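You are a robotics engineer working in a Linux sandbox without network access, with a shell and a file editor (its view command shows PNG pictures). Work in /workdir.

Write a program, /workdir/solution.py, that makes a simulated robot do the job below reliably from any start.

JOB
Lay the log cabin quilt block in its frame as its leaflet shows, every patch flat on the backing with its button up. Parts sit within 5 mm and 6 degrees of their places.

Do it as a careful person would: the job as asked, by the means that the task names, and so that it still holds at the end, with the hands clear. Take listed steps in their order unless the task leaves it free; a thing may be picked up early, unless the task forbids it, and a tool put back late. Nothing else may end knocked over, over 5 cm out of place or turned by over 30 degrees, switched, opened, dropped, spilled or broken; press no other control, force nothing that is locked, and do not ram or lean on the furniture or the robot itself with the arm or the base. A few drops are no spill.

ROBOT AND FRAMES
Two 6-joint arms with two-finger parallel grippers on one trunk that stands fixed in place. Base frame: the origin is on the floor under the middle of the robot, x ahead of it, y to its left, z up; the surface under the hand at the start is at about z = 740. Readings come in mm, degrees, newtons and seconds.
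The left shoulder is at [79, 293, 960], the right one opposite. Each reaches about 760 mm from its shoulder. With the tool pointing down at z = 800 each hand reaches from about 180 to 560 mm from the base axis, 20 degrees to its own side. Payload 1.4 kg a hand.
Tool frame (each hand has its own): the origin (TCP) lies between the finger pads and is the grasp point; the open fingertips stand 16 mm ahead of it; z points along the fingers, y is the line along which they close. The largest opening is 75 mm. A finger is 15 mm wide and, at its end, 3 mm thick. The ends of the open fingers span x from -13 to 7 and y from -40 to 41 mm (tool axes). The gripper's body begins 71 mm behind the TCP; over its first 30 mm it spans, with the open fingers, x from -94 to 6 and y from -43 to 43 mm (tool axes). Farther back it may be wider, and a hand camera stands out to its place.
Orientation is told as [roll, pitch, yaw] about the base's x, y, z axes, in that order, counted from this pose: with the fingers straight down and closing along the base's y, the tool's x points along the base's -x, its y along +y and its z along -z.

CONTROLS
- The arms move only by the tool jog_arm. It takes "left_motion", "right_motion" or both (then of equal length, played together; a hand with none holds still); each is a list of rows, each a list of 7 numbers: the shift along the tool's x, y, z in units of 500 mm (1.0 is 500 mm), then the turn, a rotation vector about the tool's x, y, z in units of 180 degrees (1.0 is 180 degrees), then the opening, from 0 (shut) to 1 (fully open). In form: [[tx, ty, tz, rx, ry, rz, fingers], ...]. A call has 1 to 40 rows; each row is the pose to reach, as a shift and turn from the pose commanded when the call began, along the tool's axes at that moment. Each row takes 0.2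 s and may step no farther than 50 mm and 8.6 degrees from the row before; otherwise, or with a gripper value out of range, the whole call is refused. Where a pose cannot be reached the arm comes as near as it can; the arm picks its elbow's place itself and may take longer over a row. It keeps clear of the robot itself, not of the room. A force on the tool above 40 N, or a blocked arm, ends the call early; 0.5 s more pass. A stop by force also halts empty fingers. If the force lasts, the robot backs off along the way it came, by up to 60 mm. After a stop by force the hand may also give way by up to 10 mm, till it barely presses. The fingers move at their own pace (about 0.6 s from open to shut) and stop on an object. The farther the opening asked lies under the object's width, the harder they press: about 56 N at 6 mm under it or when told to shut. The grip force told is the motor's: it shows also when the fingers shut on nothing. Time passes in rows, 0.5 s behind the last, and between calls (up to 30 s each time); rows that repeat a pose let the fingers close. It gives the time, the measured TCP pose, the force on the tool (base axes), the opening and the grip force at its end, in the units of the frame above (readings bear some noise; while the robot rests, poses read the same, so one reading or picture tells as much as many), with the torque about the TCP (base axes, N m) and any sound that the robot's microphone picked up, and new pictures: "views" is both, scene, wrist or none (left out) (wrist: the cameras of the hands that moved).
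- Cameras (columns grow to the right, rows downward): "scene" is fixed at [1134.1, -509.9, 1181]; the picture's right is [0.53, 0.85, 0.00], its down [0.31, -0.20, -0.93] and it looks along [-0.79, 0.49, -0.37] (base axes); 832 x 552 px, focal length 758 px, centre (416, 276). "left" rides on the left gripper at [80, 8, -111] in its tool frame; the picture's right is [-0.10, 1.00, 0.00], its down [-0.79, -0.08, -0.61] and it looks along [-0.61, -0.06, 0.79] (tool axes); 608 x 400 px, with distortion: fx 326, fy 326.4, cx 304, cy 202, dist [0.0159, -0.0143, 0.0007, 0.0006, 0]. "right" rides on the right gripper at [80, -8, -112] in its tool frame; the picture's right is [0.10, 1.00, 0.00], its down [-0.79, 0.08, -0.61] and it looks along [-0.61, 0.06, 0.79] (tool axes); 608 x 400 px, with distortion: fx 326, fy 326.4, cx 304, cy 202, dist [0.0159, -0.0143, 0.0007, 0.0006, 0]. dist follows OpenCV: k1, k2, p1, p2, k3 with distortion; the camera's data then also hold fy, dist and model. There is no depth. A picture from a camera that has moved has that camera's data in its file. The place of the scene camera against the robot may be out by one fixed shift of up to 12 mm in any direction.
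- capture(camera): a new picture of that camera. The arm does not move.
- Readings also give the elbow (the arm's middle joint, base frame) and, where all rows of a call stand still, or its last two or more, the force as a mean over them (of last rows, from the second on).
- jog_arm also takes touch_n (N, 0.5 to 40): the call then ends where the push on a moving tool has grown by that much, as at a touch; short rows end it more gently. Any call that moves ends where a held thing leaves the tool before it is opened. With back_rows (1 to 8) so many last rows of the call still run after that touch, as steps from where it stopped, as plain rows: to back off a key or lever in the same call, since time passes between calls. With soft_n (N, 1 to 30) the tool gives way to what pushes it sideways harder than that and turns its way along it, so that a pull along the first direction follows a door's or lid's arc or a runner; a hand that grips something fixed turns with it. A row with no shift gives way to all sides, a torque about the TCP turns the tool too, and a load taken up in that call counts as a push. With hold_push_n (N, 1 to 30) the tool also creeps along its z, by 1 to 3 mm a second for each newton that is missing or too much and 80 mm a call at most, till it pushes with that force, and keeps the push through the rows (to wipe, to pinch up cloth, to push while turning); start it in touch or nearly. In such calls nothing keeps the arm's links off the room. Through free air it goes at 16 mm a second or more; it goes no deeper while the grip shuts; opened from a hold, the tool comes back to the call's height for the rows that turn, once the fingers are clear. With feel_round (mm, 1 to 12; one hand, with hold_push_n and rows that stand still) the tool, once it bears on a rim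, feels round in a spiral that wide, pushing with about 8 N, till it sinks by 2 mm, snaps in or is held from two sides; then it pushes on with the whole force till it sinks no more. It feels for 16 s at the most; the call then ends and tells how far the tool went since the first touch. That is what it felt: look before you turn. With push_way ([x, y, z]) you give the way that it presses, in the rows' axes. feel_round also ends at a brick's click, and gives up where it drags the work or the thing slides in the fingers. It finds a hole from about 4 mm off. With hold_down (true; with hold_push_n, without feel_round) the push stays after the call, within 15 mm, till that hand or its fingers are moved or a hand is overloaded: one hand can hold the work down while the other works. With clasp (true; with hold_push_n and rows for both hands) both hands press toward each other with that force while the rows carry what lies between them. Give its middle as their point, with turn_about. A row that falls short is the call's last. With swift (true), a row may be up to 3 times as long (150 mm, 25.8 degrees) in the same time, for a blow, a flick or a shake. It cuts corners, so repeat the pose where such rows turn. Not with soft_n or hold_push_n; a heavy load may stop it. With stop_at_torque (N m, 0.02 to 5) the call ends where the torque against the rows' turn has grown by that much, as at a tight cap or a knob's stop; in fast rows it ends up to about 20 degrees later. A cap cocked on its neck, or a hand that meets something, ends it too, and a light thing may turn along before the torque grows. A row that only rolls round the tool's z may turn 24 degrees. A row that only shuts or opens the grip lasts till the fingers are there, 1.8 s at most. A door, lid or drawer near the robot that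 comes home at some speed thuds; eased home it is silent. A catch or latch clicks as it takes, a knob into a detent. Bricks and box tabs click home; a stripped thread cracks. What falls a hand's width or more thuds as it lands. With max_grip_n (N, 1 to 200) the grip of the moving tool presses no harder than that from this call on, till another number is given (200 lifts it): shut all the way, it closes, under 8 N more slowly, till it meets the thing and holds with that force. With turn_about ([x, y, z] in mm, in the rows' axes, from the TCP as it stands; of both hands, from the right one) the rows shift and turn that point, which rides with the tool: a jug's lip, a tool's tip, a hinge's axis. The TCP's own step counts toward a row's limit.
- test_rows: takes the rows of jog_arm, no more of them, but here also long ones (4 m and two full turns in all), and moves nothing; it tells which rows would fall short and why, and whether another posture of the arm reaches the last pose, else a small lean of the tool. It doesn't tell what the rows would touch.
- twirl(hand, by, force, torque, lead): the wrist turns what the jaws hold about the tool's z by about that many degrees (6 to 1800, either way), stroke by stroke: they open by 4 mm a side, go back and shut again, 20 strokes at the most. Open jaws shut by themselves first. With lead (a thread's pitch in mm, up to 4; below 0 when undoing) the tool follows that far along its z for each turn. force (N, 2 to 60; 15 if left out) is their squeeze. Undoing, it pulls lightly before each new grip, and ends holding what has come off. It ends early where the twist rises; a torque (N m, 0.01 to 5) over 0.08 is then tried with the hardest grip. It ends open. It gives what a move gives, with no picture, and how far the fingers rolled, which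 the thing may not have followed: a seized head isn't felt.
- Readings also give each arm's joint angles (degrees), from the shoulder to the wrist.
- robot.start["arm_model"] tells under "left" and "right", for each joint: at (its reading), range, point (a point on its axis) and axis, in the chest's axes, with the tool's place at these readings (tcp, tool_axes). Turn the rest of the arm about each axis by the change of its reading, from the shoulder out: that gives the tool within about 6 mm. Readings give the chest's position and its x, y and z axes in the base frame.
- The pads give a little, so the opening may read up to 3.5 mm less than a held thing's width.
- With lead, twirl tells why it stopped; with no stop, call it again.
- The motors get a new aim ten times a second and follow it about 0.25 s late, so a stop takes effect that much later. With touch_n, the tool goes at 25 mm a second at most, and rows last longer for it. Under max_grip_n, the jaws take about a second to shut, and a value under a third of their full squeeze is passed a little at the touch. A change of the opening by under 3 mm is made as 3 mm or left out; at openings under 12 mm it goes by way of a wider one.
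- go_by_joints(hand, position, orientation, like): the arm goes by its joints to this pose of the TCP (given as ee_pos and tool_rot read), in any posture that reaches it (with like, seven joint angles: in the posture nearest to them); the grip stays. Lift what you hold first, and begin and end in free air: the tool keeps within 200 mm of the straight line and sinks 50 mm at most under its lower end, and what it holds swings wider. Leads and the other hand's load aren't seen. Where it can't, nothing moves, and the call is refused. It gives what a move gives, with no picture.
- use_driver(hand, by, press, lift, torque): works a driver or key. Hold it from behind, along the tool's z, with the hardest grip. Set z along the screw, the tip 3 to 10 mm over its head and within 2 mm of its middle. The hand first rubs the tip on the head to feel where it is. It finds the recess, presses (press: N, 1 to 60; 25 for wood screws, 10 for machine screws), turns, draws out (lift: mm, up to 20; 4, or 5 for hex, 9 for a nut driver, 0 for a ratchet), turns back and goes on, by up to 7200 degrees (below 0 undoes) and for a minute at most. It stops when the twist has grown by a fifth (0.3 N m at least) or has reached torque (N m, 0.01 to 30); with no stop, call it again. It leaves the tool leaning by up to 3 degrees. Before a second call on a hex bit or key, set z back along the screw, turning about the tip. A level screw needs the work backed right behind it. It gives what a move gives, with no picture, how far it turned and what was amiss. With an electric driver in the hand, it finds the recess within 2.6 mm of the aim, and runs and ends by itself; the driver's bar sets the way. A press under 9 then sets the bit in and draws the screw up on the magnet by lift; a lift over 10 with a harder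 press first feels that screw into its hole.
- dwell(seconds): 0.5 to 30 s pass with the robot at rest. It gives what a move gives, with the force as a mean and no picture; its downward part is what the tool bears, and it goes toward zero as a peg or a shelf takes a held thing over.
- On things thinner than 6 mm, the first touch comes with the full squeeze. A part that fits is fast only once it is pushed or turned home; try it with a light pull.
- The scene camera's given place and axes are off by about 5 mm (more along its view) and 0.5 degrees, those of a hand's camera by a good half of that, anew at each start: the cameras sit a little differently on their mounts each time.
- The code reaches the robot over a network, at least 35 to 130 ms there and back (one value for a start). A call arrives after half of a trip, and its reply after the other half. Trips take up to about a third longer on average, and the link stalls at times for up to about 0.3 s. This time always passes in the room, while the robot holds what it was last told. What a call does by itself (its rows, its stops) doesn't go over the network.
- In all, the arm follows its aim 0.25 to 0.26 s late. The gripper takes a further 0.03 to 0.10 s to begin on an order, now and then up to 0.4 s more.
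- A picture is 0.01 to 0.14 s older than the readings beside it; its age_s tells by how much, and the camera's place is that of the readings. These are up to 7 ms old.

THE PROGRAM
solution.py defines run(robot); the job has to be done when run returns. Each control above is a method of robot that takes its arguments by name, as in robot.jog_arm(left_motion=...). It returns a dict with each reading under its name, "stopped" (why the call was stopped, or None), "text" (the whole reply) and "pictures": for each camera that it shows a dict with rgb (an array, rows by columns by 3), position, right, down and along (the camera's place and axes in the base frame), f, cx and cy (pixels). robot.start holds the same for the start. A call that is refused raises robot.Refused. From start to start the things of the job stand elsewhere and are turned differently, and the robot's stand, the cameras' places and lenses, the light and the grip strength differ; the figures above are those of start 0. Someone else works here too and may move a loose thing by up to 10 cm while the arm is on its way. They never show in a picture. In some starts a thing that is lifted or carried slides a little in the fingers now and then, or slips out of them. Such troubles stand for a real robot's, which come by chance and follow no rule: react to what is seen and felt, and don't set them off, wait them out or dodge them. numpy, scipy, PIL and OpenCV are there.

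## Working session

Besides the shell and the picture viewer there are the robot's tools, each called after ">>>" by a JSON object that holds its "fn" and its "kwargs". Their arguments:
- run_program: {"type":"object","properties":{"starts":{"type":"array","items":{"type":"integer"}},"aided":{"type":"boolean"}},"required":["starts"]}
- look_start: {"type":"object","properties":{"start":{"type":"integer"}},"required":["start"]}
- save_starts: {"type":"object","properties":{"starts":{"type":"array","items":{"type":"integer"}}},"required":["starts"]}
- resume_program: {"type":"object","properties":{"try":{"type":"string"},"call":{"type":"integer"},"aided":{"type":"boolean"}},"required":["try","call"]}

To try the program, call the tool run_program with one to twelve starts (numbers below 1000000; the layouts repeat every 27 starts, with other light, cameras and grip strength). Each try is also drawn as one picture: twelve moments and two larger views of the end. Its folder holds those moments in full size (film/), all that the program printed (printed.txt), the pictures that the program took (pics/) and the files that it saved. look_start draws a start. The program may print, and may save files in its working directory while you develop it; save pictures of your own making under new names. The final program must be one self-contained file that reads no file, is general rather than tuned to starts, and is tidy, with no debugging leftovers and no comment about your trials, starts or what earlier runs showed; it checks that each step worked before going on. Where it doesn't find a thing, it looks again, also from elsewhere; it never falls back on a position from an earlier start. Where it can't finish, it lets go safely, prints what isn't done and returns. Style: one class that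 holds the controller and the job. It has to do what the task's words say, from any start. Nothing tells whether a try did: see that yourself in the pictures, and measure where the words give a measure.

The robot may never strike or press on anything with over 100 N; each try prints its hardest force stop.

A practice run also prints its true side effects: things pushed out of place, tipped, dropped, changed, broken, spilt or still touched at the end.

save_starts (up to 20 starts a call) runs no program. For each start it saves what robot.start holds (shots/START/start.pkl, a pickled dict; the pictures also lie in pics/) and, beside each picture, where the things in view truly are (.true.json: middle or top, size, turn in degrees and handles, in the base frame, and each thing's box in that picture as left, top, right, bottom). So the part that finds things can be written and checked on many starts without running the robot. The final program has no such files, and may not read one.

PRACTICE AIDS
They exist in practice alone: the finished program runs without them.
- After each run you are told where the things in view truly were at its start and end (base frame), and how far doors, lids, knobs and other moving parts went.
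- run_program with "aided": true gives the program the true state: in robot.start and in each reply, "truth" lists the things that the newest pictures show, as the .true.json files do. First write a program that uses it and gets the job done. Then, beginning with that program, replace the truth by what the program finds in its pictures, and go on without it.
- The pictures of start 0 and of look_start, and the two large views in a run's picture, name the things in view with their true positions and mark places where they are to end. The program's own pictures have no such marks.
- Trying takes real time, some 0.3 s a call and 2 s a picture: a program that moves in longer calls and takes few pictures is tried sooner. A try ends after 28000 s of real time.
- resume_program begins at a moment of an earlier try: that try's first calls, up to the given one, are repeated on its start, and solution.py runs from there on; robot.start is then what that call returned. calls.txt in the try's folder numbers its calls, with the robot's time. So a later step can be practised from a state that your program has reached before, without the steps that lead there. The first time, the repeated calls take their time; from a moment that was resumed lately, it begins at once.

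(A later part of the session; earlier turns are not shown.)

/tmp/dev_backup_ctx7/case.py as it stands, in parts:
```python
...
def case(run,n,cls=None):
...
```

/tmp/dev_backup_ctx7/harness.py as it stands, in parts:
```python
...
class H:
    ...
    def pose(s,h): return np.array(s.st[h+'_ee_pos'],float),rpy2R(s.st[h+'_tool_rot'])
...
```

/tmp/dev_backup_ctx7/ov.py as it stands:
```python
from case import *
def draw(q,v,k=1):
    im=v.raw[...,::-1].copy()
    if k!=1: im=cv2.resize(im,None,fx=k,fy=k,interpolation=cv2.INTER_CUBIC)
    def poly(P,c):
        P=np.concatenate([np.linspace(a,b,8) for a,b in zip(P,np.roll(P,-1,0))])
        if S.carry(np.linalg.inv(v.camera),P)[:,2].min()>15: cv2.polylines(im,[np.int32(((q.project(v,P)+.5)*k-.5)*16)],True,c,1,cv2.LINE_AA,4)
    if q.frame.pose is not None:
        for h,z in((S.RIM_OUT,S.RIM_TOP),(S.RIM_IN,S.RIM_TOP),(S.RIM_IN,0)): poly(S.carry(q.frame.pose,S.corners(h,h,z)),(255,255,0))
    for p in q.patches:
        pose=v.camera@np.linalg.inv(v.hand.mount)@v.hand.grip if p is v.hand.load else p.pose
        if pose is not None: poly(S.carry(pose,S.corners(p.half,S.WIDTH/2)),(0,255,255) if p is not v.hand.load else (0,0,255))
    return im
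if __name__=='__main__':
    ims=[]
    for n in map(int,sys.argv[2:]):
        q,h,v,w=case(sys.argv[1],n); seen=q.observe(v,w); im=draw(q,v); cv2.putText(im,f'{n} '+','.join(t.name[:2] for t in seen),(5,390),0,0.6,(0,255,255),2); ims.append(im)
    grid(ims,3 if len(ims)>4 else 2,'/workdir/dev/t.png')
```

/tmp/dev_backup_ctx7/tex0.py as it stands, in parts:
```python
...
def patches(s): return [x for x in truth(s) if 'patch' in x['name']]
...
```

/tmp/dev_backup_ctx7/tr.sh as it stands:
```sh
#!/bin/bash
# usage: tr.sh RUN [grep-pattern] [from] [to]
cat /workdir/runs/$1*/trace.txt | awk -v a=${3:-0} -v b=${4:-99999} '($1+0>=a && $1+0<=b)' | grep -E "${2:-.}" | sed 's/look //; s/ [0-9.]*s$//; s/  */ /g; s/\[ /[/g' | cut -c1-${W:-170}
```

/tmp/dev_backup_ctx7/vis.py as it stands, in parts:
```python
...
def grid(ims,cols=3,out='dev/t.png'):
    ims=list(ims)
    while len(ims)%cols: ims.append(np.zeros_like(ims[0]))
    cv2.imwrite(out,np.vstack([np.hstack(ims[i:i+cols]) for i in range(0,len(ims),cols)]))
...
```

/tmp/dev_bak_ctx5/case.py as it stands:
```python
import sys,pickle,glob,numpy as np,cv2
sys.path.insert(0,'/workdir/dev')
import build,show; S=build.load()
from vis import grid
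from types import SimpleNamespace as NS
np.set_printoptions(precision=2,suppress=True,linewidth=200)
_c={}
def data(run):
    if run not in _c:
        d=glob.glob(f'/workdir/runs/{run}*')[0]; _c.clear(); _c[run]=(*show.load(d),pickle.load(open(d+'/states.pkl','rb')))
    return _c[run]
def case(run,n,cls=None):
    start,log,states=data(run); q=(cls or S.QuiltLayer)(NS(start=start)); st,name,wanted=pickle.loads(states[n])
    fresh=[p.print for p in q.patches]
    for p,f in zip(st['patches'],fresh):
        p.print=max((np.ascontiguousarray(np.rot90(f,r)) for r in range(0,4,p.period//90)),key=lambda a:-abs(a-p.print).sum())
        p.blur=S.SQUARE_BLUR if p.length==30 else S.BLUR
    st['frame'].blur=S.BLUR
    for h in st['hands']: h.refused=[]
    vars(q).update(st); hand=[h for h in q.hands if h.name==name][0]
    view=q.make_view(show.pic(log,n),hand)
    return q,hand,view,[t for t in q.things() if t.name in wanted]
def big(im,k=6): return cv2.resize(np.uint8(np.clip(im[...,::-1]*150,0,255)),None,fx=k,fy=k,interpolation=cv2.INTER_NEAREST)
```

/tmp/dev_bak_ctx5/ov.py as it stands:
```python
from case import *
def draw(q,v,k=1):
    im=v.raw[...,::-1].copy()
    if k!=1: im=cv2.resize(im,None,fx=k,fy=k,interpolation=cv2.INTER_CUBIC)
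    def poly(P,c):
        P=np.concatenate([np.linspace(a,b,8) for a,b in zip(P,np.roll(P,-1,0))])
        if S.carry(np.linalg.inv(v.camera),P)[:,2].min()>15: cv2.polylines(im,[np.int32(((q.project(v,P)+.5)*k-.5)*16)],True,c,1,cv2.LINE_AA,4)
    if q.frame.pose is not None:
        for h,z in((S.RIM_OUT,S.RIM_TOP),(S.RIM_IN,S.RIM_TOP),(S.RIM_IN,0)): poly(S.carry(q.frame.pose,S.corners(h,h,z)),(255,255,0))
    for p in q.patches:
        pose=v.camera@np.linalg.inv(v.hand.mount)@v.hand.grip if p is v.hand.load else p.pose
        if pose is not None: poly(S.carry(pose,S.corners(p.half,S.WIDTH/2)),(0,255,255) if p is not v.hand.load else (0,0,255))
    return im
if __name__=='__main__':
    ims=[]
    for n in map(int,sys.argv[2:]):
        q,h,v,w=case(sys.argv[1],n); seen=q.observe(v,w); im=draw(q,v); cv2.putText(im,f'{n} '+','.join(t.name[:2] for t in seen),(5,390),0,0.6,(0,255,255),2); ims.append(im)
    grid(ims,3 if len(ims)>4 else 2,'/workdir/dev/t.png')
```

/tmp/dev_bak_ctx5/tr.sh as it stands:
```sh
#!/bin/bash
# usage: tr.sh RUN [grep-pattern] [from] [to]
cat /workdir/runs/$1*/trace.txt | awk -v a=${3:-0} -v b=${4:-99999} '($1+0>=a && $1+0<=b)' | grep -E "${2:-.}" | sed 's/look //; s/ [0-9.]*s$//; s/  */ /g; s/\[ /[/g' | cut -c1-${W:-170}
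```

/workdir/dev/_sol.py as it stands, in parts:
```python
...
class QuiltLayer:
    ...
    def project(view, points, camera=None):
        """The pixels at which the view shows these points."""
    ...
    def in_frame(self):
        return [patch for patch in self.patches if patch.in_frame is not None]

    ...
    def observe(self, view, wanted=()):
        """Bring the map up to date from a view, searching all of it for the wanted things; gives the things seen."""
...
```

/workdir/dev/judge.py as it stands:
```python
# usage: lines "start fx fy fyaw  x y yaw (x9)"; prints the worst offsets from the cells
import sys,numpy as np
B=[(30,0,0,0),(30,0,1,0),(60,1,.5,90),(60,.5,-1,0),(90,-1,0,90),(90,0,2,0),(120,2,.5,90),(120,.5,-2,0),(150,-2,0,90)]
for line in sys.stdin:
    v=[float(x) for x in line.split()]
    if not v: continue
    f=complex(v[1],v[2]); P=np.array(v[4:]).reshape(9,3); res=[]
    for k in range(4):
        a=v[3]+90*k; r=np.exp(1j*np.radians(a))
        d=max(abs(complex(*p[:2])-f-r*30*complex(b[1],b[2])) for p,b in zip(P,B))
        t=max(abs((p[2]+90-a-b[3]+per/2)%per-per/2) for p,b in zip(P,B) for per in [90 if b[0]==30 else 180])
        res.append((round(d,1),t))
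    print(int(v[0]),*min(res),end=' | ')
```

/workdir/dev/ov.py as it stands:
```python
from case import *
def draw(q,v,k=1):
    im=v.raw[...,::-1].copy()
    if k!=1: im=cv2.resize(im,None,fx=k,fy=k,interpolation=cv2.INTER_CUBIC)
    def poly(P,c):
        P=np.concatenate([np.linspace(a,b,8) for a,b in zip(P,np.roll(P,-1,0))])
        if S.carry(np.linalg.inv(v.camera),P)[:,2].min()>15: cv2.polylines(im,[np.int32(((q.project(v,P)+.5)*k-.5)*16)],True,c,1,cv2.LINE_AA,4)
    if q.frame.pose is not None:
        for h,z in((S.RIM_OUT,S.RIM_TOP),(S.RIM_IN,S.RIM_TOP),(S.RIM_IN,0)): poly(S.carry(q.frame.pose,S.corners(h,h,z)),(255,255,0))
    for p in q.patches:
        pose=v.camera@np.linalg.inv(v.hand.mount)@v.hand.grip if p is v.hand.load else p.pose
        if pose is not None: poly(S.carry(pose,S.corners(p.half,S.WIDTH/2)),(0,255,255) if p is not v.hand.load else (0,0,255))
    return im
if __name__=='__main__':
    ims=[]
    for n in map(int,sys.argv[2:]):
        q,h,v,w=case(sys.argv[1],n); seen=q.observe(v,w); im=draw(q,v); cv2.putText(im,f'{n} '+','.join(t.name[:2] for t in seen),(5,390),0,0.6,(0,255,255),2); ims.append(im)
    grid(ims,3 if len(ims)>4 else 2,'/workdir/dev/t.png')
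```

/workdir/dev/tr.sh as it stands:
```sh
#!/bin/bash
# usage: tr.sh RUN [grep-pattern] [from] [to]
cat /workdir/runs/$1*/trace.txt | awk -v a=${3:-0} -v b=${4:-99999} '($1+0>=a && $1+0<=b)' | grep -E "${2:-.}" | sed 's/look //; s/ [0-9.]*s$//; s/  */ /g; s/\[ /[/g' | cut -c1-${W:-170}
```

>>> {"fn": "run_program", "kwargs": {"starts": [1015,1017,1019,1020,1021,1023,1024,1025,1026,1035,1039,1041]}}

```text
start 1015: the program ran to its end; ended at 596 s after 251 calls; force stops 0; side effects: none; picture: runs/031_start1015/film.png
truly, at the start (base frame, mm): quilt block frame middle [619.0, 32.0, 749.0], turned -1.0 degrees; square patch middle [541.0, 157.0, 753.0], turned -180.0 degrees; square patch middle [203.0, 79.0, 753.0], turned 6.0 degrees; strip patch middle [264.0, -48.0, 753.0], turned -36.0 degrees; strip patch middle [624.0, -177.0, 753.0], turned 77.0 degrees; strip patch middle [244.0, 178.0, 753.0], turned -162.0 degrees; strip patch middle [437.0, -111.0, 753.0], turned 95.0 degrees; strip patch middle [270.0, -148.0, 753.0], turned -127.0 degrees; strip patch middle [360.0, 152.0, 753.0], turned -122.0 degrees; strip patch middle [418.0, 21.0, 753.0], turned -32.0 degrees; quilt block leaflet middle [560.0, 311.0, 873.0], turned -1.0 degrees
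truly, at the end (base frame, mm): quilt block frame middle [401.0, 17.0, 749.0], turned 11.0 degrees; square patch middle [401.0, 18.0, 761.0], turned -169.0 degrees; square patch middle [372.0, 12.0, 761.0], turned -79.0 degrees; strip patch middle [380.0, 44.0, 761.0], turned -79.0 degrees; strip patch middle [427.0, 38.0, 761.0], turned 11.0 degrees; strip patch middle [406.0, -11.0, 761.0], turned 101.0 degrees; strip patch middle [342.0, 7.0, 761.0], turned 11.0 degrees; strip patch middle [374.0, 74.0, 761.0], turned 101.0 degrees; strip patch middle [456.0, 44.0, 761.0], turned -169.0 degrees; strip patch middle [412.0, -41.0, 761.0], turned -79.0 degrees; quilt block leaflet middle [560.0, 311.0, 873.0], turned -1.0 degrees
Trying again: the green patch is out of this grip's reach.
The block is laid.
251 calls 657 s

start 1017: the program ran to its end; ended at 589 s after 249 calls; force stops 0; side effects: none; picture: runs/031_start1017/film.png
truly, at the start (base frame, mm): quilt block frame middle [691.0, 74.0, 749.0], turned -151.0 degrees; square patch middle [563.0, -188.0, 753.0], turned -11.0 degrees; square patch middle [532.0, -94.0, 753.0], turned -78.0 degrees; strip patch middle [282.0, -147.0, 753.0], turned -36.0 degrees; strip patch middle [320.0, 176.0, 753.0], turned -4.0 degrees; strip patch middle [516.0, 71.0, 753.0], turned -1.0 degrees; strip patch middle [371.0, -191.0, 753.0], turned 157.0 degrees; strip patch middle [428.0, 62.0, 753.0], turned 135.0 degrees; strip patch middle [483.0, 168.0, 753.0], turned -80.0 degrees; strip patch middle [272.0, 144.0, 753.0], turned -1.0 degrees; quilt block leaflet middle [545.0, 324.0, 873.0], turned 0.0 degrees
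truly, at the end (base frame, mm): quilt block frame middle [408.0, -3.0, 749.0], turned -161.0 degrees; square patch middle [408.0, -3.0, 761.0], turned 19.0 degrees; square patch middle [398.0, 25.0, 761.0], turned 109.0 degrees; strip patch middle [431.0, 21.0, 761.0], turned -161.0 degrees; strip patch middle [432.0, -25.0, 761.0], turned -71.0 degrees; strip patch middle [380.0, -12.0, 761.0], turned 19.0 degrees; strip patch middle [389.0, 54.0, 761.0], turned 109.0 degrees; strip patch middle [460.0, 31.0, 761.0], turned 19.0 degrees; strip patch middle [443.0, -54.0, 761.0], turned 110.0 degrees; strip patch middle [353.0, -23.0, 761.0], turned 20.0 degrees; quilt block leaflet middle [545.0, 324.0, 873.0], turned 0.0 degrees
The block is laid.
249 calls 653 s

start 1019: the program ran to its end; ended at 613 s after 256 calls; force stops 0; side effects: none; picture: runs/031_start1019/film.png
truly, at the start (base frame, mm): quilt block frame middle [691.0, -58.0, 749.0], turned 84.0 degrees; square patch middle [303.0, -232.0, 753.0], turned 60.0 degrees; square patch middle [251.0, 183.0, 753.0], turned -45.0 degrees; strip patch middle [358.0, -96.0, 753.0], turned -79.0 degrees; strip patch middle [353.0, 77.0, 753.0], turned -103.0 degrees; strip patch middle [489.0, 38.0, 753.0], turned -30.0 degrees; strip patch middle [512.0, -85.0, 753.0], turned 3.0 degrees; strip patch middle [490.0, -221.0, 753.0], turned 165.0 degrees; strip patch middle [420.0, 57.0, 753.0], turned -2.0 degrees; strip patch middle [245.0, -9.0, 753.0], turned -5.0 degrees; quilt block leaflet middle [533.0, 277.0, 873.0], turned -1.0 degrees
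truly, at the end (base frame, mm): quilt block frame middle [432.0, -272.0, 749.0], turned 84.0 degrees; square patch middle [432.0, -271.0, 761.0], turned 174.0 degrees; square patch middle [435.0, -242.0, 761.0], turned -96.0 degrees; strip patch middle [463.0, -259.0, 761.0], turned 174.0 degrees; strip patch middle [443.0, -302.0, 761.0], turned 84.0 degrees; strip patch middle [402.0, -268.0, 761.0], turned -6.0 degrees; strip patch middle [439.0, -212.0, 761.0], turned 84.0 degrees; strip patch middle [493.0, -263.0, 761.0], turned -6.0 degrees; strip patch middle [441.0, -332.0, 761.0], turned -96.0 degrees; strip patch middle [373.0, -266.0, 761.0], turned -6.0 degrees; quilt block leaflet middle [533.0, 277.0, 873.0], turned -1.0 degrees
The block is laid.
256 calls 678 s

start 1020: the program ran to its end; ended at 587 s after 252 calls; force stops 0; side effects: none; picture: runs/031_start1020/film.png
truly, at the start (base frame, mm): quilt block frame middle [698.0, -84.0, 749.0], turned 78.0 degrees; square patch middle [597.0, 86.0, 753.0], turned -180.0 degrees; square patch middle [426.0, 113.0, 753.0], turned -102.0 degrees; strip patch middle [494.0, -200.0, 753.0], turned 148.0 degrees; strip patch middle [299.0, -12.0, 753.0], turned 112.0 degrees; strip patch middle [360.0, -130.0, 753.0], turned -67.0 degrees; strip patch middle [436.0, 10.0, 753.0], turned 38.0 degrees; strip patch middle [407.0, -300.0, 753.0], turned 73.0 degrees; strip patch middle [277.0, 144.0, 753.0], turned -26.0 degrees; strip patch middle [520.0, -44.0, 753.0], turned 10.0 degrees; quilt block leaflet middle [545.0, 274.0, 873.0], turned 0.0 degrees
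truly, at the end (base frame, mm): quilt block frame middle [497.0, -177.0, 749.0], turned 78.0 degrees; square patch middle [497.0, -177.0, 761.0], turned 78.0 degrees; square patch middle [468.0, -171.0, 761.0], turned 168.0 degrees; strip patch middle [489.0, -145.0, 761.0], turned -102.0 degrees; strip patch middle [529.0, -169.0, 761.0], turned 168.0 degrees; strip patch middle [491.0, -206.0, 761.0], turned -102.0 degrees; strip patch middle [438.0, -164.0, 761.0], turned -12.0 degrees; strip patch middle [495.0, -115.0, 761.0], turned -102.0 degrees; strip patch middle [559.0, -174.0, 761.0], turned 168.0 degrees; strip patch middle [485.0, -236.0, 761.0], turned 78.0 degrees; quilt block leaflet middle [545.0, 274.0, 873.0], turned 0.0 degrees
The block is laid.
252 calls 660 s

start 1021: the program ran to its end; ended at 673 s after 299 calls; force stops 0; side effects: none; picture: runs/031_start1021/film.png
truly, at the start (base frame, mm): quilt block frame middle [664.0, 56.0, 749.0], turned -76.0 degrees; square patch middle [411.0, -146.0, 753.0], turned 42.0 degrees; square patch middle [389.0, -206.0, 753.0], turned -168.0 degrees; strip patch middle [465.0, -24.0, 753.0], turned 97.0 degrees; strip patch middle [237.0, 41.0, 753.0], turned 59.0 degrees; strip patch middle [582.0, -114.0, 753.0], turned 130.0 degrees; strip patch middle [349.0, 135.0, 753.0], turned -38.0 degrees; strip patch middle [370.0, 6.0, 753.0], turned -22.0 degrees; strip patch middle [443.0, 121.0, 753.0], turned 0.0 degrees; strip patch middle [501.0, 105.0, 753.0], turned 0.0 degrees; quilt block leaflet middle [579.0, 318.0, 873.0], turned 0.0 degrees
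truly, at the end (base frame, mm): quilt block frame middle [403.0, -211.0, 749.0], turned -80.0 degrees; square patch middle [403.0, -210.0, 761.0], turned 10.0 degrees; square patch middle [398.0, -181.0, 761.0], turned -170.0 degrees; strip patch middle [430.0, -190.0, 761.0], turned -170.0 degrees; strip patch middle [423.0, -237.0, 761.0], turned 100.0 degrees; strip patch middle [374.0, -215.0, 761.0], turned -170.0 degrees; strip patch middle [393.0, -151.0, 761.0], turned 100.0 degrees; strip patch middle [460.0, -185.0, 761.0], turned 10.0 degrees; strip patch middle [429.0, -266.0, 761.0], turned -80.0 degrees; strip patch middle [345.0, -221.0, 761.0], turned -170.0 degrees; quilt block leaflet middle [579.0, 318.0, 873.0], turned 0.0 degrees
The block is laid.
299 calls 743 s

start 1023: the program ran to its end; ended at 647 s after 290 calls; force stops 0; side effects: none; picture: runs/031_start1023/film.png
truly, at the start (base frame, mm): quilt block frame middle [652.0, 3.0, 749.0], turned 7.0 degrees; square patch middle [627.0, -139.0, 753.0], turned -11.0 degrees; square patch middle [260.0, 105.0, 753.0], turned 33.0 degrees; strip patch middle [343.0, -70.0, 753.0], turned -84.0 degrees; strip patch middle [265.0, -25.0, 753.0], turned 13.0 degrees; strip patch middle [416.0, -207.0, 753.0], turned -163.0 degrees; strip patch middle [548.0, -184.0, 753.0], turned -91.0 degrees; strip patch middle [410.0, -75.0, 753.0], turned -180.0 degrees; strip patch middle [416.0, 67.0, 753.0], turned 10.0 degrees; strip patch middle [514.0, 26.0, 753.0], turned 5.0 degrees; quilt block leaflet middle [568.0, 258.0, 873.0], turned -3.0 degrees
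truly, at the end (base frame, mm): quilt block frame middle [412.0, -268.0, 749.0], turned 7.0 degrees; square patch middle [413.0, -268.0, 761.0], turned 7.0 degrees; square patch middle [410.0, -238.0, 761.0], turned 7.0 degrees; strip patch middle [441.0, -249.0, 761.0], turned -173.0 degrees; strip patch middle [431.0, -295.0, 761.0], turned -83.0 degrees; strip patch middle [384.0, -271.0, 761.0], turned -173.0 degrees; strip patch middle [406.0, -208.0, 761.0], turned -83.0 degrees; strip patch middle [470.0, -245.0, 761.0], turned -173.0 degrees; strip patch middle [435.0, -325.0, 761.0], turned -83.0 degrees; strip patch middle [352.0, -276.0, 761.0], turned -173.0 degrees; quilt block leaflet middle [568.0, 258.0, 873.0], turned -3.0 degrees
The block is laid.
290 calls 706 s

start 1024: the program ran to its end; ended at 756 s after 317 calls; force stops 0; side effects: none; picture: runs/031_start1024/film.png
truly, at the start (base frame, mm): quilt block frame middle [658.0, -38.0, 749.0], turned 172.0 degrees; square patch middle [498.0, -161.0, 753.0], turned 146.0 degrees; square patch middle [244.0, -105.0, 753.0], turned 133.0 degrees; strip patch middle [593.0, -196.0, 753.0], turned 144.0 degrees; strip patch middle [437.0, -49.0, 753.0], turned 127.0 degrees; strip patch middle [400.0, -268.0, 753.0], turned -146.0 degrees; strip patch middle [293.0, 92.0, 753.0], turned 62.0 degrees; strip patch middle [329.0, -34.0, 753.0], turned -12.0 degrees; strip patch middle [187.0, 137.0, 753.0], turned 178.0 degrees; strip patch middle [473.0, 79.0, 753.0], turned -146.0 degrees; quilt block leaflet middle [525.0, 275.0, 873.0], turned 1.0 degrees
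truly, at the end (base frame, mm): quilt block frame middle [363.0, -259.0, 749.0], turned 172.0 degrees; square patch middle [363.0, -259.0, 761.0], turned 82.0 degrees; square patch middle [334.0, -255.0, 761.0], turned -98.0 degrees; strip patch middle [352.0, -228.0, 761.0], turned 82.0 degrees; strip patch middle [394.0, -248.0, 761.0], turned -8.0 degrees; strip patch middle [358.0, -288.0, 761.0], turned -98.0 degrees; strip patch middle [303.0, -250.0, 761.0], turned 172.0 degrees; strip patch middle [356.0, -198.0, 761.0], turned 82.0 degrees; strip patch middle [424.0, -252.0, 761.0], turned 172.0 degrees; strip patch middle [354.0, -318.0, 761.0], turned -97.0 degrees; quilt block leaflet middle [525.0, 275.0, 873.0], turned 1.0 degrees
Trying again: the red patch was not where expected.
The block is laid.
317 calls 823 s

start 1025: the program ran to its end; ended at 628 s after 273 calls; force stops 0; side effects: none; picture: runs/031_start1025/film.png
truly, at the start (base frame, mm): quilt block frame middle [670.0, -33.0, 749.0], turned -64.0 degrees; square patch middle [324.0, -75.0, 753.0], turned 1.0 degrees; square patch middle [282.0, 167.0, 753.0], turned -111.0 degrees; strip patch middle [344.0, 55.0, 753.0], turned 145.0 degrees; strip patch middle [257.0, 55.0, 753.0], turned 89.0 degrees; strip patch middle [416.0, -171.0, 753.0], turned -145.0 degrees; strip patch middle [509.0, -171.0, 753.0], turned 12.0 degrees; strip patch middle [406.0, -21.0, 753.0], turned 95.0 degrees; strip patch middle [450.0, 75.0, 753.0], turned 0.0 degrees; strip patch middle [508.0, 26.0, 753.0], turned 4.0 degrees; quilt block leaflet middle [541.0, 258.0, 873.0], turned -1.0 degrees
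truly, at the end (base frame, mm): quilt block frame middle [356.0, -257.0, 749.0], turned -64.0 degrees; square patch middle [356.0, -257.0, 761.0], turned 25.0 degrees; square patch middle [344.0, -230.0, 761.0], turned 115.0 degrees; strip patch middle [377.0, -231.0, 761.0], turned -155.0 degrees; strip patch middle [383.0, -277.0, 761.0], turned 115.0 degrees; strip patch middle [330.0, -270.0, 761.0], turned -155.0 degrees; strip patch middle [331.0, -203.0, 761.0], turned 115.0 degrees; strip patch middle [404.0, -217.0, 761.0], turned 26.0 degrees; strip patch middle [396.0, -304.0, 761.0], turned -64.0 degrees; strip patch middle [302.0, -283.0, 761.0], turned 25.0 degrees; quilt block leaflet middle [541.0, 258.0, 873.0], turned -1.0 degrees
The block is laid.
273 calls 694 s

start 1026: the program ran to its end; ended at 644 s after 272 calls; force stops 0; side effects: none; picture: runs/031_start1026/film.png
truly, at the start (base frame, mm): quilt block frame middle [649.0, 75.0, 749.0], turned 22.0 degrees; square patch middle [191.0, 66.0, 753.0], turned -28.0 degrees; square patch middle [456.0, 123.0, 753.0], turned 19.0 degrees; strip patch middle [379.0, -18.0, 753.0], turned 10.0 degrees; strip patch middle [310.0, -140.0, 753.0], turned 104.0 degrees; strip patch middle [304.0, 111.0, 753.0], turned -20.0 degrees; strip patch middle [405.0, -160.0, 753.0], turned -69.0 degrees; strip patch middle [298.0, -27.0, 753.0], turned 29.0 degrees; strip patch middle [391.0, 119.0, 753.0], turned -10.0 degrees; strip patch middle [478.0, -11.0, 753.0], turned -8.0 degrees; quilt block leaflet middle [502.0, 321.0, 873.0], turned 0.0 degrees
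truly, at the end (base frame, mm): quilt block frame middle [449.0, -209.0, 749.0], turned 22.0 degrees; square patch middle [449.0, -210.0, 761.0], turned -68.0 degrees; square patch middle [438.0, -182.0, 761.0], turned -158.0 degrees; strip patch middle [470.0, -185.0, 761.0], turned -158.0 degrees; strip patch middle [474.0, -231.0, 761.0], turned 112.0 degrees; strip patch middle [421.0, -220.0, 761.0], turned 22.0 degrees; strip patch middle [427.0, -154.0, 761.0], turned -68.0 degrees; strip patch middle [498.0, -173.0, 761.0], turned 22.0 degrees; strip patch middle [485.0, -259.0, 761.0], turned 112.0 degrees; strip patch middle [394.0, -232.0, 761.0], turned 22.0 degrees; quilt block leaflet middle [502.0, 321.0, 873.0], turned 0.0 degrees
Trying again: the yellow patch is out of this grip's reach.
The block is laid.
272 calls 694 s

start 1035: the program ran to its end; ended at 1080 s after 458 calls; force stops 0; side effects: none; picture: runs/031_start1035/film.png
truly, at the start (base frame, mm): quilt block frame middle [677.0, 82.0, 749.0], turned -94.0 degrees; square patch middle [293.0, 72.0, 753.0], turned -171.0 degrees; square patch middle [364.0, 110.0, 753.0], turned 5.0 degrees; strip patch middle [522.0, 202.0, 753.0], turned -71.0 degrees; strip patch middle [306.0, 228.0, 753.0], turned 6.0 degrees; strip patch middle [259.0, 334.0, 753.0], turned -131.0 degrees; strip patch middle [634.0, -159.0, 753.0], turned 98.0 degrees; strip patch middle [368.0, -17.0, 753.0], turned 1.0 degrees; strip patch middle [479.0, 4.0, 753.0], turned -129.0 degrees; strip patch middle [383.0, -135.0, 753.0], turned 69.0 degrees; quilt block leaflet middle [529.0, 381.0, 873.0], turned 0.0 degrees
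truly, at the end (base frame, mm): quilt block frame middle [421.0, 47.0, 749.0], turned -94.0 degrees; square patch middle [423.0, 47.0, 761.0], turned -93.0 degrees; square patch middle [424.0, 77.0, 761.0], turned -3.0 degrees; strip patch middle [453.0, 61.0, 761.0], turned -3.0 degrees; strip patch middle [435.0, 17.0, 761.0], turned -93.0 degrees; strip patch middle [393.0, 49.0, 761.0], turned -4.0 degrees; strip patch middle [426.0, 108.0, 761.0], turned -94.0 degrees; strip patch middle [482.0, 59.0, 761.0], turned 177.0 degrees; strip patch middle [433.0, -13.0, 761.0], turned -94.0 degrees; strip patch middle [361.0, 51.0, 761.0], turned -3.0 degrees; quilt block leaflet middle [529.0, 381.0, 873.0], turned 0.0 degrees
Trying again: the frame was not where expected.
The block is laid.
458 calls 1086 s

start 1039: the program ran to its end; ended at 634 s after 265 calls; force stops 0; side effects: none; picture: runs/031_start1039/film.png
truly, at the start (base frame, mm): quilt block frame middle [665.0, -5.0, 749.0], turned -15.0 degrees; square patch middle [503.0, -195.0, 753.0], turned 141.0 degrees; square patch middle [419.0, -100.0, 753.0], turned 65.0 degrees; strip patch middle [636.0, -190.0, 753.0], turned 116.0 degrees; strip patch middle [338.0, 173.0, 753.0], turned -174.0 degrees; strip patch middle [289.0, -9.0, 753.0], turned 167.0 degrees; strip patch middle [284.0, -178.0, 753.0], turned 59.0 degrees; strip patch middle [270.0, 206.0, 753.0], turned -176.0 degrees; strip patch middle [417.0, 18.0, 753.0], turned -31.0 degrees; strip patch middle [502.0, -10.0, 753.0], turned 5.0 degrees; quilt block leaflet middle [594.0, 271.0, 873.0], turned -1.0 degrees
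truly, at the end (base frame, mm): quilt block frame middle [492.0, -252.0, 749.0], turned -15.0 degrees; square patch middle [492.0, -251.0, 761.0], turned 75.0 degrees; square patch middle [464.0, -244.0, 761.0], turned -105.0 degrees; strip patch middle [485.0, -219.0, 761.0], turned -105.0 degrees; strip patch middle [525.0, -244.0, 761.0], turned -15.0 degrees; strip patch middle [484.0, -280.0, 761.0], turned -105.0 degrees; strip patch middle [435.0, -235.0, 761.0], turned -15.0 degrees; strip patch middle [493.0, -189.0, 761.0], turned 75.0 degrees; strip patch middle [555.0, -252.0, 761.0], turned -15.0 degrees; strip patch middle [477.0, -308.0, 761.0], turned 75.0 degrees; quilt block leaflet middle [594.0, 271.0, 873.0], turned -1.0 degrees
The block is laid.
265 calls 697 s

start 1041: the program ran to its end; ended at 855 s after 343 calls; force stops 0; side effects: none; picture: runs/031_start1041/film.png
truly, at the start (base frame, mm): quilt block frame middle [578.0, -105.0, 749.0], turned 99.0 degrees; square patch middle [547.0, 31.0, 753.0], turned 164.0 degrees; square patch middle [465.0, 105.0, 753.0], turned 123.0 degrees; strip patch middle [180.0, 152.0, 753.0], turned -123.0 degrees; strip patch middle [284.0, -123.0, 753.0], turned 162.0 degrees; strip patch middle [199.0, 23.0, 753.0], turned -137.0 degrees; strip patch middle [370.0, -99.0, 753.0], turned 26.0 degrees; strip patch middle [294.0, -14.0, 753.0], turned 1.0 degrees; strip patch middle [343.0, 64.0, 753.0], turned 1.0 degrees; strip patch middle [339.0, -208.0, 753.0], turned -83.0 degrees; quilt block leaflet middle [491.0, 270.0, 873.0], turned 1.0 degrees
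truly, at the end (base frame, mm): quilt block frame middle [363.0, -263.0, 749.0], turned 99.0 degrees; square patch middle [363.0, -263.0, 761.0], turned -82.0 degrees; square patch middle [359.0, -233.0, 761.0], turned -171.0 degrees; strip patch middle [390.0, -243.0, 761.0], turned -171.0 degrees; strip patch middle [383.0, -290.0, 761.0], turned 98.0 degrees; strip patch middle [334.0, -267.0, 761.0], turned -172.0 degrees; strip patch middle [354.0, -204.0, 761.0], turned -81.0 degrees; strip patch middle [421.0, -239.0, 761.0], turned 9.0 degrees; strip patch middle [387.0, -320.0, 761.0], turned 99.0 degrees; strip patch middle [304.0, -272.0, 761.0], turned 9.0 degrees; quilt block leaflet middle [491.0, 270.0, 873.0], turned 1.0 degrees
Trying again: the white patch is out of this grip's reach.
Trying again: the right arm fell short (out of reach).
The block is laid.
343 calls 913 s
```

```bash
cd /workdir/dev && python judge.py <<'EOF'
1015 401 17 11 401 18 -169 372 12 -79 380 44 -79 427 38 11 406 -11 101 342 7 11 374 74 101 456 44 -169 412 -41 -79
1017 408 -3 -161 408 -3 19 398 25 109 431 21 -161 432 -25 -71 380 -12 19 389 54 109 460 31 19 443 -54 110 353 -23 20
1019 432 -272 84 432 -271 174 435 -242 -96 463 -259 174 443 -302 84 402 -268 -6 439 -212 84 493 -263 -6 441 -332 -96 373 -266 -6
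1020 497 -177 78 497 -177 78 468 -171 168 489 -145 -102 529 -169 168 491 -206 -102 438 -164 -12 495 -115 -102 559 -174 168 485 -236 78
1021 403 -211 -80 403 -210 10 398 -181 -170 430 -190 -170 423 -237 100 374 -215 -170 393 -151 100 460 -185 10 429 -266 -80 345 -221 -170
1023 412 -268 7 413 -268 7 410 -238 7 441 -249 -173 431 -295 -83 384 -271 -173 406 -208 -83 470 -245 -173 435 -325 -83 352 -276 -173
1024 363 -259 172 363 -259 82 334 -255 -98 352 -228 82 394 -248 -8 358 -288 -98 303 -250 172 356 -198 82 424 -252 172 354 -318 -97
1025 356 -257 -64 356 -257 25 344 -230 115 377 -231 -155 383 -277 115 330 -270 -155 331 -203 115 404 -217 26 396 -304 -64 302 -283 25
1026 449 -209 22 449 -210 -68 438 -182 -158 470 -185 -158 474 -231 112 421 -220 22 427 -154 -68 498 -173 22 485 -259 112 394 -232 22
1035 421 47 -94 423 47 -93 424 77 -3 453 61 -3 435 17 -93 393 49 -4 426 108 -94 482 59 177 433 -13 -94 361 51 -3
1039 492 -252 -15 492 -251 75 464 -244 -105 485 -219 -105 525 -244 -15 484 -280 -105 435 -235 -15 493 -189 75 555 -252 -15 477 -308 75
1041 363 -263 99 363 -263 -82 359 -233 -171 390 -243 -171 383 -290 98 334 -267 -172 354 -204 -81 421 -239 9 387 -320 99 304 -272 9
EOF
echo; ./tr.sh 031_start1035 'LAY|ASIDE|FAIL|PLACE|RECOVER|block|PRESS 3' | W=150 cut -c1-150 | head -70
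```

```text
1015 1.6 0.0 | 1017 1.8 1.0 | 1019 1.6 0.0 | 1020 0.8 0.0 | 1021 1.7 0.0 | 1023 1.9 0.0 | 1024 1.1 1.0 | 1025 1.3 1.0 | 1026 1.7 0.0 | 1035 2.0 1.0 | 1039 2.0 0.0 | 1041 1.1 1.0 | 
22 PLACE [420. 30.] -6.2345980692652905
22 ASIDE yellow patch
36 ASIDE cream patch
51 ASIDE green patch
80 LAY red patch left tilt 5 yaw -160
92 PRESS 3
98 block re[-0.1 0.1 0.5] 
98 LAY yellow patch left tilt 0 yaw -0
110 PRESS 3
116 block re[-0.2 0.3 0.5] ye[1. 1.3 -0.5] 
116 LAY white patch left tilt 10 yaw 130
128 PRESS 3
134 block re[-0.1 0.2 0.9] ye[1.5 1. -1.1] wh[2.6 0.7 -0.4] 
134 LAY teal patch left tilt 5 yaw 50
146 PRESS 3
152 block re[-0.3 0.2 0.3] ye[1.5 1.1 -0.2] wh[2.3 0.8 -0.4] te[-3.2 -2. -0.4] 
152 ASIDE blue patch
169 block re[-0.2 0. 0.4] ye[1.3 0.9 0.3] wh[2.5 0.7 -0.6] te[-3.2 -2.2 -0.5] 
169 LAY blue patch left tilt 5 yaw -50
181 PRESS 3
187 block re[1.1 -0.6 -0.1] ye[1.6 1. -0.7] wh[2.6 0.6 -0.3] te[0.3 -2.2 -0. ] bl[-0.2 -1.7 0. ] 
187 ASIDE pink patch
206 block re[1.8 0.5 -0. ] ye[5.1 0.6 -4.4] wh[3.2 1.5 -0.3] te[0.8 -1.3 -0.3] bl[0.4 -0.6 -0.1] 
206 LAY pink patch left tilt 0 yaw -150
219 PRESS 3
225 block re[1. -1. -0.3] ye[3.7 -2.1 -0.5] wh[2.7 -2. 0.2] te[0.2 -2. -0. ] bl[-0.3 -1.6 -0.1] pi[-1.8 0.3 0.1] 
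225 LAY cream patch right tilt 20 yaw 120
237 FAIL RuntimeError: the frame was not where expected ['lay', 'lay', 'check_load']
237 RECOVER
252 block re[1.2 -0.1 -0.9] ye[3.5 0.2 3.7] wh[2.9 -1.1 0.3] te[0.4 -1.2 -0.2] bl[-0.1 -0.8 -0.3] pi[-1.7 1.2 0.1] 
252 ASIDE cream patch
270 block re[1.4 -0.1 -0.7] ye[5. -2.7 -1.9] wh[3.3 -1.1 0.4] te[0.8 -1.2 -0.3] bl[0.2 -0.7 -0.1] pi[-1.5 1. 0.1] 
270 LAY cream patch left tilt 5 yaw 140
284 PRESS 3
290 block re[-1.6 -1.1 -0.2] ye[-1. -1.5 -0. ] wh[-2.5 -2.4 0.7] te[-1.8 -2.3 0.1] bl[-1.8 -1.5 -0.2] pi[-2.4 0.3 0.2] cr[-0.7 -4.4 0.4] 
290 LAY green patch right tilt 20 yaw -100
303 PRESS 3
309 block re[-0.9 0.2 -0.3] ye[-0.2 -3.9 -0.2] wh[-1.9 -0.2 0.5] te[-1.3 0.1 -0. ] bl[-1.4 0.6 -0. ] pi[-1.6 0.5 0. ] cr[-0.4 0.3 0.2] gr[-2.5 0. -0.2
309 LAY purple patch right tilt 5 yaw 60
321 PRESS 3
333 block re[-0.5 0.3 -0.5] ye[6.3 5.4 3.9] wh[-1.1 0.1 0. ] te[-0.4 0.2 -0.3] bl[-0.4 0.5 -0.1] pi[0.4 0.4 -0.8] cr[0.2 0.6 -0.4] gr[-0.4 -0.2 -0.4] 
333 ASIDE purple patch
352 block re[1.3 0. -0.3] ye[8.1 3.2 2.7] wh[0.6 -0.3 0.2] te[1.3 -0.1 -0.4] bl[1.4 0.2 -0.3] pi[2. 0.1 -0.5] cr[1.7 0.2 -0.3] gr[1.4 -0.5 -0.2] 
352 ASIDE green patch
372 block re[1.3 0.8 -0.5] ye[0.1 1.2 -1.5] wh[0.7 0.4 0.3] te[1.4 0.6 -0.3] bl[1.4 1. -0.2] pi[2. 0.7 -0.6] cr[1.9 1. -0.4] 
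372 LAY green patch right tilt 10 yaw -70
386 PRESS 3
394 block re[1.3 0.6 -0.4] ye[6.8 3.2 10.9] wh[0.7 0. 0. ] te[1.4 0.5 -0.5] bl[1.5 1.1 -0.5] pi[2.1 0.6 -0.5] cr[2.1 0.5 -0.1] gr[-4.5 0.4 -0.4] 
394 ASIDE green patch
415 block re[1.4 1.3 -0.5] ye[0.3 1.7 -1.2] wh[0.8 0.7 0.1] te[1.7 1.2 -0.4] bl[1.5 1.6 -0.2] pi[2. 1.3 -0.3] cr[2. 1.1 -0.1] 
415 LAY green patch right tilt 10 yaw -70
429 PRESS 3
437 block re[1.7 0.9 -0.3] ye[0.4 1.3 -1.4] wh[1. 0.4 0.3] te[2.1 0.8 -0.3] bl[1.8 1.2 -0.1] pi[2.1 0.9 -0.2] cr[2.1 0.6 0. ] gr[-5.3 -0.3 -0.3] 
437 LAY purple patch left tilt 5 yaw 130
450 PRESS 3
456 block re[2.1 0.5 0.3] ye[1.7 0.6 -0.4] wh[1.1 0.2 0.4] te[1.9 0.4 -0. ] bl[1.9 0.2 -0.1] pi[1.5 0.8 0. ] cr[1.4 0.4 0.3] gr[1.1 -0.1 -0.1] pu[0.4 
456 RECOVER
```

```bash
cd /workdir/dev && ./tr.sh 031_start1035 . 321 354 | cut -c1-150; ./tr.sh 031_start1035 . 228 240| cut -c1-150; ./tr.sh 031_start1035 . 386 395| cut -c1-150
```

```text
321 r [363 40 793] e[3. -0.7 -5.8] op13.0 pu,re,ye,bl,pi,fr held[-0.4 -1.2 18.3] cell[-7. 0.9 13.3 7.5 -0.1 -0.1]
321 PRESS 3
323 r [371 39 779] e[3. -0.5 -5.9] op13.0 pu,re,ye,bl,pi,fr held[-0.4 -1.1 18.3] cell[-1.1 0.3 -0.3 -0. -0.2 0.5]
327 r [352 -21 891] e[4.1 -0.6 -6.2] op74.9 wh,te,bl,pi,gr,pu,fr frame[429.9 37. ] -0.5
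329 r [364 -6 886] e[3.7 -0.7 -6.3] op74.9 re,wh,te,bl,pi,cr,gr,pu,fr red patch@[-64.2 -10. 130.8]
331 r [350 3 890] e[4.1 -0.7 -6.3] op74.9 re,wh,te,bl,pi,cr,gr,pu,fr,ye yellow patch@[-88.9 -11.4 145.7]
333 r [385 -21 900] e[4.5 -0.5 -6.2] op74.9 re,wh,te,bl,pi,cr,gr,pu,fr cream patch@[-88.5 -10.7 165.8]
333 block re[-0.5 0.3 -0.5] ye[6.3 5.4 3.9] wh[-1.1 0.1 0. ] te[-0.4 0.2 -0.3] bl[-0.4 0.5 -0.1] pi[0.4 0.4 -0.8] cr[0.2 0.6 -0.4] gr[-0.4 -0.2 -0.4] 
333 ASIDE purple patch
335 r [366 38 829] e[4.2 -0.5 -5.7] op23.5 re,ye,bl,pi,pu,fr purple patch@[-1.6 -5. 67.7]
337 r [370 40 793] e[3.6 -0.4 -5.7] op23.5 re,ye,bl,pi,pu,fr purple patch@[1.6 -0.5 32.3]
341 r [370 41 830] e[3.5 -0.5 -5.8] op13.0 pu,re,ye,bl,pi,fr held[1.1 -1.2 18.6] cell[1. 1.8 50.8 0.1 0.4 0.1]
344 r [296 22 819] e[4.4 -1.2 -5.5] op13.0 pu,bl,pi,fr held[1.1 -1.2 18.6] 
348 r [299 25 825] e[4.3 -1.4 -5.5] op23.0 bl,pi,gr,pu,fr purple patch@[-1.5 -4.7 71.9]
350 r [364 -6 884] e[4. -0.8 -6. ] op75.0 re,wh,te,bl,pi,cr,gr,pu,fr frame[427.2 36.6] -0.6
352 r [349 3 890] e[3.9 -0.6 -6. ] op75.0 re,wh,te,bl,pi,cr,gr,pu,fr,ye yellow patch@[-87. -14.6 145.7]
352 block re[1.3 0. -0.3] ye[8.1 3.2 2.7] wh[0.6 -0.3 0.2] te[1.3 -0.1 -0.4] bl[1.4 0.2 -0.3] pi[2. 0.1 -0.5] cr[1.7 0.2 -0.3] gr[1.4 -0.5 -0.2] 
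352 ASIDE green patch
354 r [446 -28 826] e[4.4 -1.2 -4.8] op24.3 re,wh,te,bl,cr,gr,fr green patch@[1.2 -14.1 66.5]
228 r [401 -230 826] e[6. -0.4 -4.9] op24.4 cr,gr,pu cream patch@[6.4 -2.4 75.2]
230 r [402 -212 787] e[5.2 -0.5 -4.8] op24.4 cr cream patch@[11.4 -1.6 31.6]
234 r [404 -223 826] e[5.4 -0.5 -4.8] op13.0 cr,gr held[6.9 -1.1 17.7] 
236 r [482 44 823] e[5.4 -0.5 -4.8] op13.0 cr held[6.8 -1.2 17.8] cell[2. 4.1 42.7 -6.4 0.5 -5.6]
237 r [482 44 823] e[5.4 -0.5 -4.8] op13.0 cr held[6.8 -1.2 17.8] cell[0.8 5.2 42.7 -6.3 0.5 -6.2]
237 FAIL RuntimeError: the frame was not where expected ['lay', 'lay', 'check_load']
237 RECOVER
239 r [402 -222 821] e[5. -0.3 -5. ] op13.0 cr,gr held[6.9 -1.2 17.7] 
386 r [427 -24 795] e[3.9 -1.5 -5.2] op12.7 gr,re,wh,te,bl,cr,fr held[-0.9 -1.4 18.9] cell[-2.9 -2.7 14.7 -7.1 0.2 -0.1]
386 PRESS 3
388 r [428 -20 780] e[5.2 -1.6 -5.2] op12.7 gr,re,wh,te,bl,cr,fr held[-0.9 -1.4 18.9] cell[-2.9 1.2 0.1 -0. -0.2 -0.3]
392 r [354 -6 880] e[4. -0.9 -6. ] op74.6 re,wh,te,bl,pi,cr,gr,pu,fr frame[427. 37.9] -0.3
394 r [351 6 891] e[3.9 -0.6 -6. ] op74.6 re,wh,te,bl,pi,cr,gr,pu,fr,ye yellow patch@[-82. -15.2 145.5]
394 block re[1.3 0.6 -0.4] ye[6.8 3.2 10.9] wh[0.7 0. 0. ] te[1.4 0.5 -0.5] bl[1.5 1.1 -0.5] pi[2.1 0.6 -0.5] cr[2.1 0.5 -0.1] gr[-4.5 0.4 -0.4] 
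394 ASIDE green patch
```

```bash
cd /workdir/dev && cat > t_sq8.py <<'EOF'
from ov import *
import sys
ims=[]
for n in map(int,sys.argv[2:]):
    q,h,v,w=case(sys.argv[1],n); seen=q.observe(v,w); k=3; im=draw(q,v,k)
    c=np.int32(q.project(v,q.frame.pose[:3,3])*k); x=int(np.clip(c[0]-300,0,608*k-600)); y=int(np.clip(c[1]-250,0,400*k-500))
    im=im[y:y+500,x:x+600].copy(); cv2.putText(im,f'{n} '+','.join(t.name[:2] for t in seen),(5,490),0,0.6,(0,255,255),2); ims.append(im)
grid(ims,2,'/workdir/dev/t.png')
EOF
python t_sq8.py 031_start1035 331 352 394 236 && echo ok
```

```text
ok
```

View /workdir/dev/t.png

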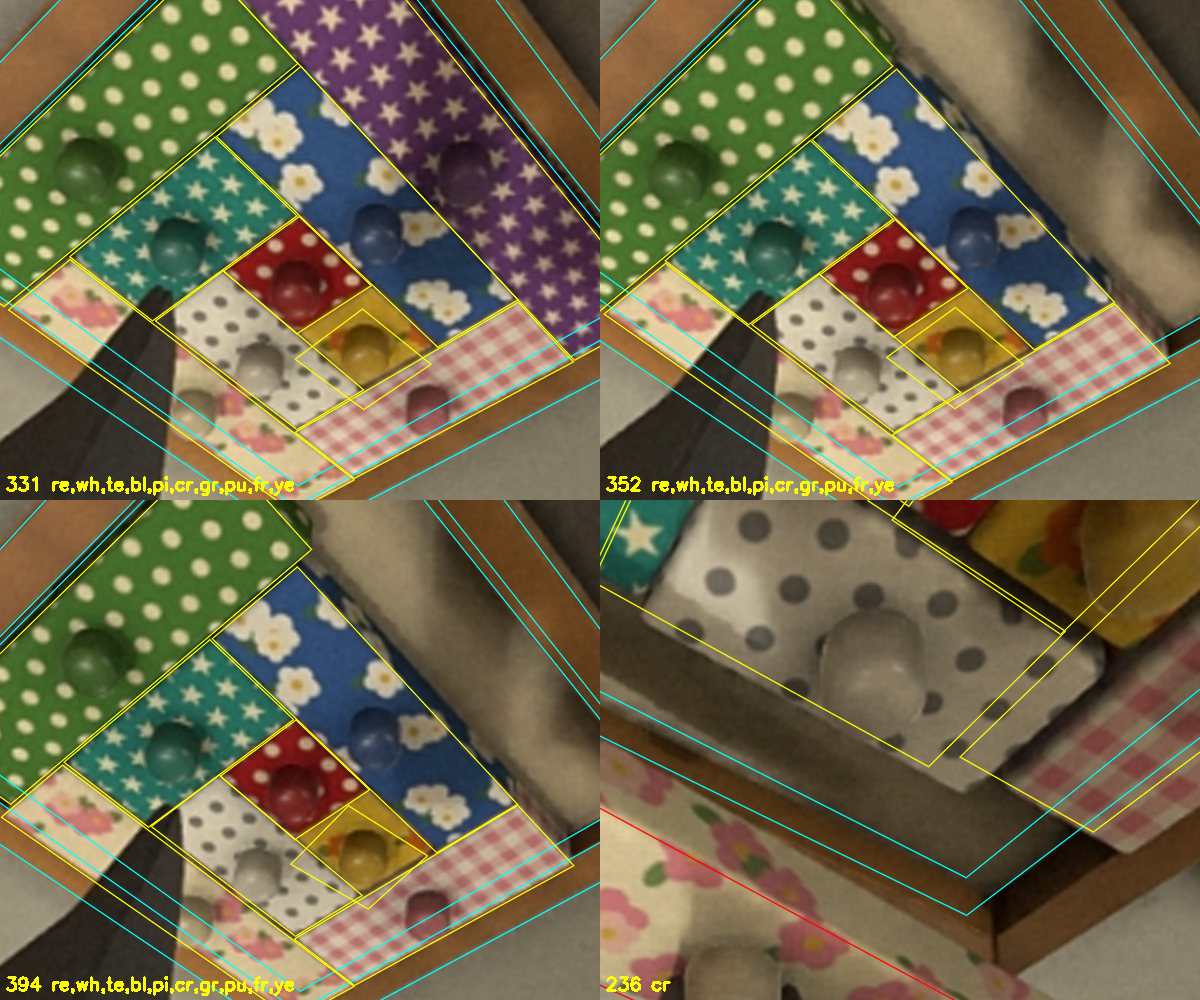

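```bash
cd /workdir/dev && cat > t_sq9.py <<'EOF'
from case import *
class Q(S.QuiltLayer):
    def follow_patch(s,view,patch,free,block,sought):
        r=super().follow_patch(view,patch,free,block,sought)
        if patch.length==30:
            eye=view.camera[:3,3]-patch.pose[:3,3]; print(' follow',patch.name,'slant',round(np.linalg.norm(eye[:2])/eye[2],2),r and (round(r.score,2),(np.linalg.inv(s.frame.pose)@r.pose)[:3,3]))
        return r
    def search_patch(s,view,patch,free,guesses,*a):
        r=super().search_patch(view,patch,free,guesses,*a); print('  search',patch.name,len(guesses),r and (round(r.score,2),round(r.share,2),(np.linalg.inv(s.frame.pose)@r.pose)[:3,3],(np.linalg.inv(s.frame.pose)@r.prior)[:3,3])); return r
    def fit_flat(s,view,items,rims):
        r=super().fit_flat(view,items,rims); print(' flat',[i.thing.name[:2] for i in items],[i.thing.name[:2] for i in r]); return r
for n in map(int,sys.argv[2:]):
    q,h,v,w=case(sys.argv[1],n,Q); print(n); q.observe(v,w); print(q.patches[1].in_frame[:3,3])
EOF
python t_sq9.py 031_start1035 331 394
```

```text
331
 follow red patch slant 0.79 (np.float32(0.95), array([ 2.01,  0.94, 12.86]))
 follow yellow patch slant 0.87 None
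  search yellow patch 1 None
 flat ['re', 'wh', 'te', 'bl', 'pi', 'cr', 'gr', 'pu'] ['re', 'wh', 'te', 'bl', 'pi', 'cr', 'gr', 'pu']
  search yellow patch 1 (np.float32(0.84), np.float32(1.0), array([ 4.77, 32.28,  9.05]), array([ 4.77, 32.27, 13.  ]))
  search yellow patch 1 (np.float32(0.82), np.float32(1.0), array([ 9.06, 37.38,  1.06]), array([ 9.05, 37.38, 13.  ]))
  search yellow patch 1 None
  search yellow patch 1 (np.float32(0.79), np.float32(1.0), array([-1.38, 27.92, 14.25]), array([-1.38, 27.91, 13.  ]))
  search yellow patch 1 (np.float32(0.83), np.float32(1.0), array([ 6.05, 35.02,  4.66]), array([ 6.05, 35.01, 13.  ]))
  search yellow patch 1 None
  search yellow patch 1 (np.float32(0.81), np.float32(1.0), array([-1.27, 28.  , 14.2 ]), array([-1.27, 28.  , 13.  ]))
  search yellow patch 1 (np.float32(0.83), np.float32(1.0), array([ 2.56, 29.88, 12.68]), array([ 2.55, 29.87, 13.  ]))
  search yellow patch 1 (np.float32(0.84), np.float32(1.0), array([ 8.05, 36.01,  3.08]), array([ 8.03, 36.  , 13.  ]))
  search yellow patch 1 None
  search yellow patch 1 (np.float32(0.84), np.float32(1.0), array([ 6.33, 35.37,  4.19]), array([ 6.33, 35.37, 13.  ]))
  search yellow patch 1 None
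[ 6.33 35.37 13.  ]
394
 follow red patch slant 0.78 (np.float32(0.95), array([ 3.31,  0.18, 12.93]))
 follow yellow patch slant 0.87 None
  search yellow patch 1 None
 flat ['re', 'wh', 'te', 'bl', 'pi', 'cr', 'gr', 'pu'] ['re', 'wh', 'te', 'bl', 'pi', 'cr', 'gr', 'pu']
  search yellow patch 1 (np.float32(0.87), np.float32(1.0), array([ 6.83, 33.16,  8.5 ]), array([ 6.83, 33.15, 13.  ]))
  search yellow patch 1 (np.float32(0.83), np.float32(1.0), array([ 9.12, 37.05,  2.98]), array([ 9.11, 37.05, 13.  ]))
  search yellow patch 1 None
  search yellow patch 1 (np.float32(0.77), np.float32(1.0), array([ 0.22, 28.77, 14.27]), array([ 0.23, 28.76, 13.  ]))
  search yellow patch 1 (np.float32(0.86), np.float32(1.0), array([ 8.31, 33.78,  6.  ]), array([ 8.31, 33.77, 13.  ]))
  search yellow patch 1 (np.float32(0.68), np.float32(1.0), array([-0.62, 31.55, 14.28]), array([-0.62, 31.54, 13.  ]))
  search yellow patch 1 (np.float32(0.8), np.float32(1.0), array([ 0.21, 28.7 , 14.46]), array([ 0.21, 28.7 , 13.  ]))
  search yellow patch 1 (np.float32(0.78), np.float32(1.0), array([ 4.87, 31.34, 11.38]), array([ 4.87, 31.33, 13.  ]))
  search yellow patch 1 (np.float32(0.82), np.float32(1.0), array([ 8.52, 36.14,  4.38]), array([ 8.51, 36.13, 13.  ]))
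  search yellow patch 1 (np.float32(0.8), np.float32(1.0), array([ 5.01, 32.69,  7.12]), array([ 5.01, 32.7 , 13.  ]))
  search yellow patch 1 (np.float32(0.86), np.float32(1.0), array([ 7.34, 34.94,  5.4 ]), array([ 7.33, 34.93, 13.  ]))
  search yellow patch 1 (np.float32(0.7), np.float32(1.0), array([-0.41, 31.41, 14.04]), array([-0.41, 31.4 , 13.  ]))
[ 6.83 33.15 13.  ]
```

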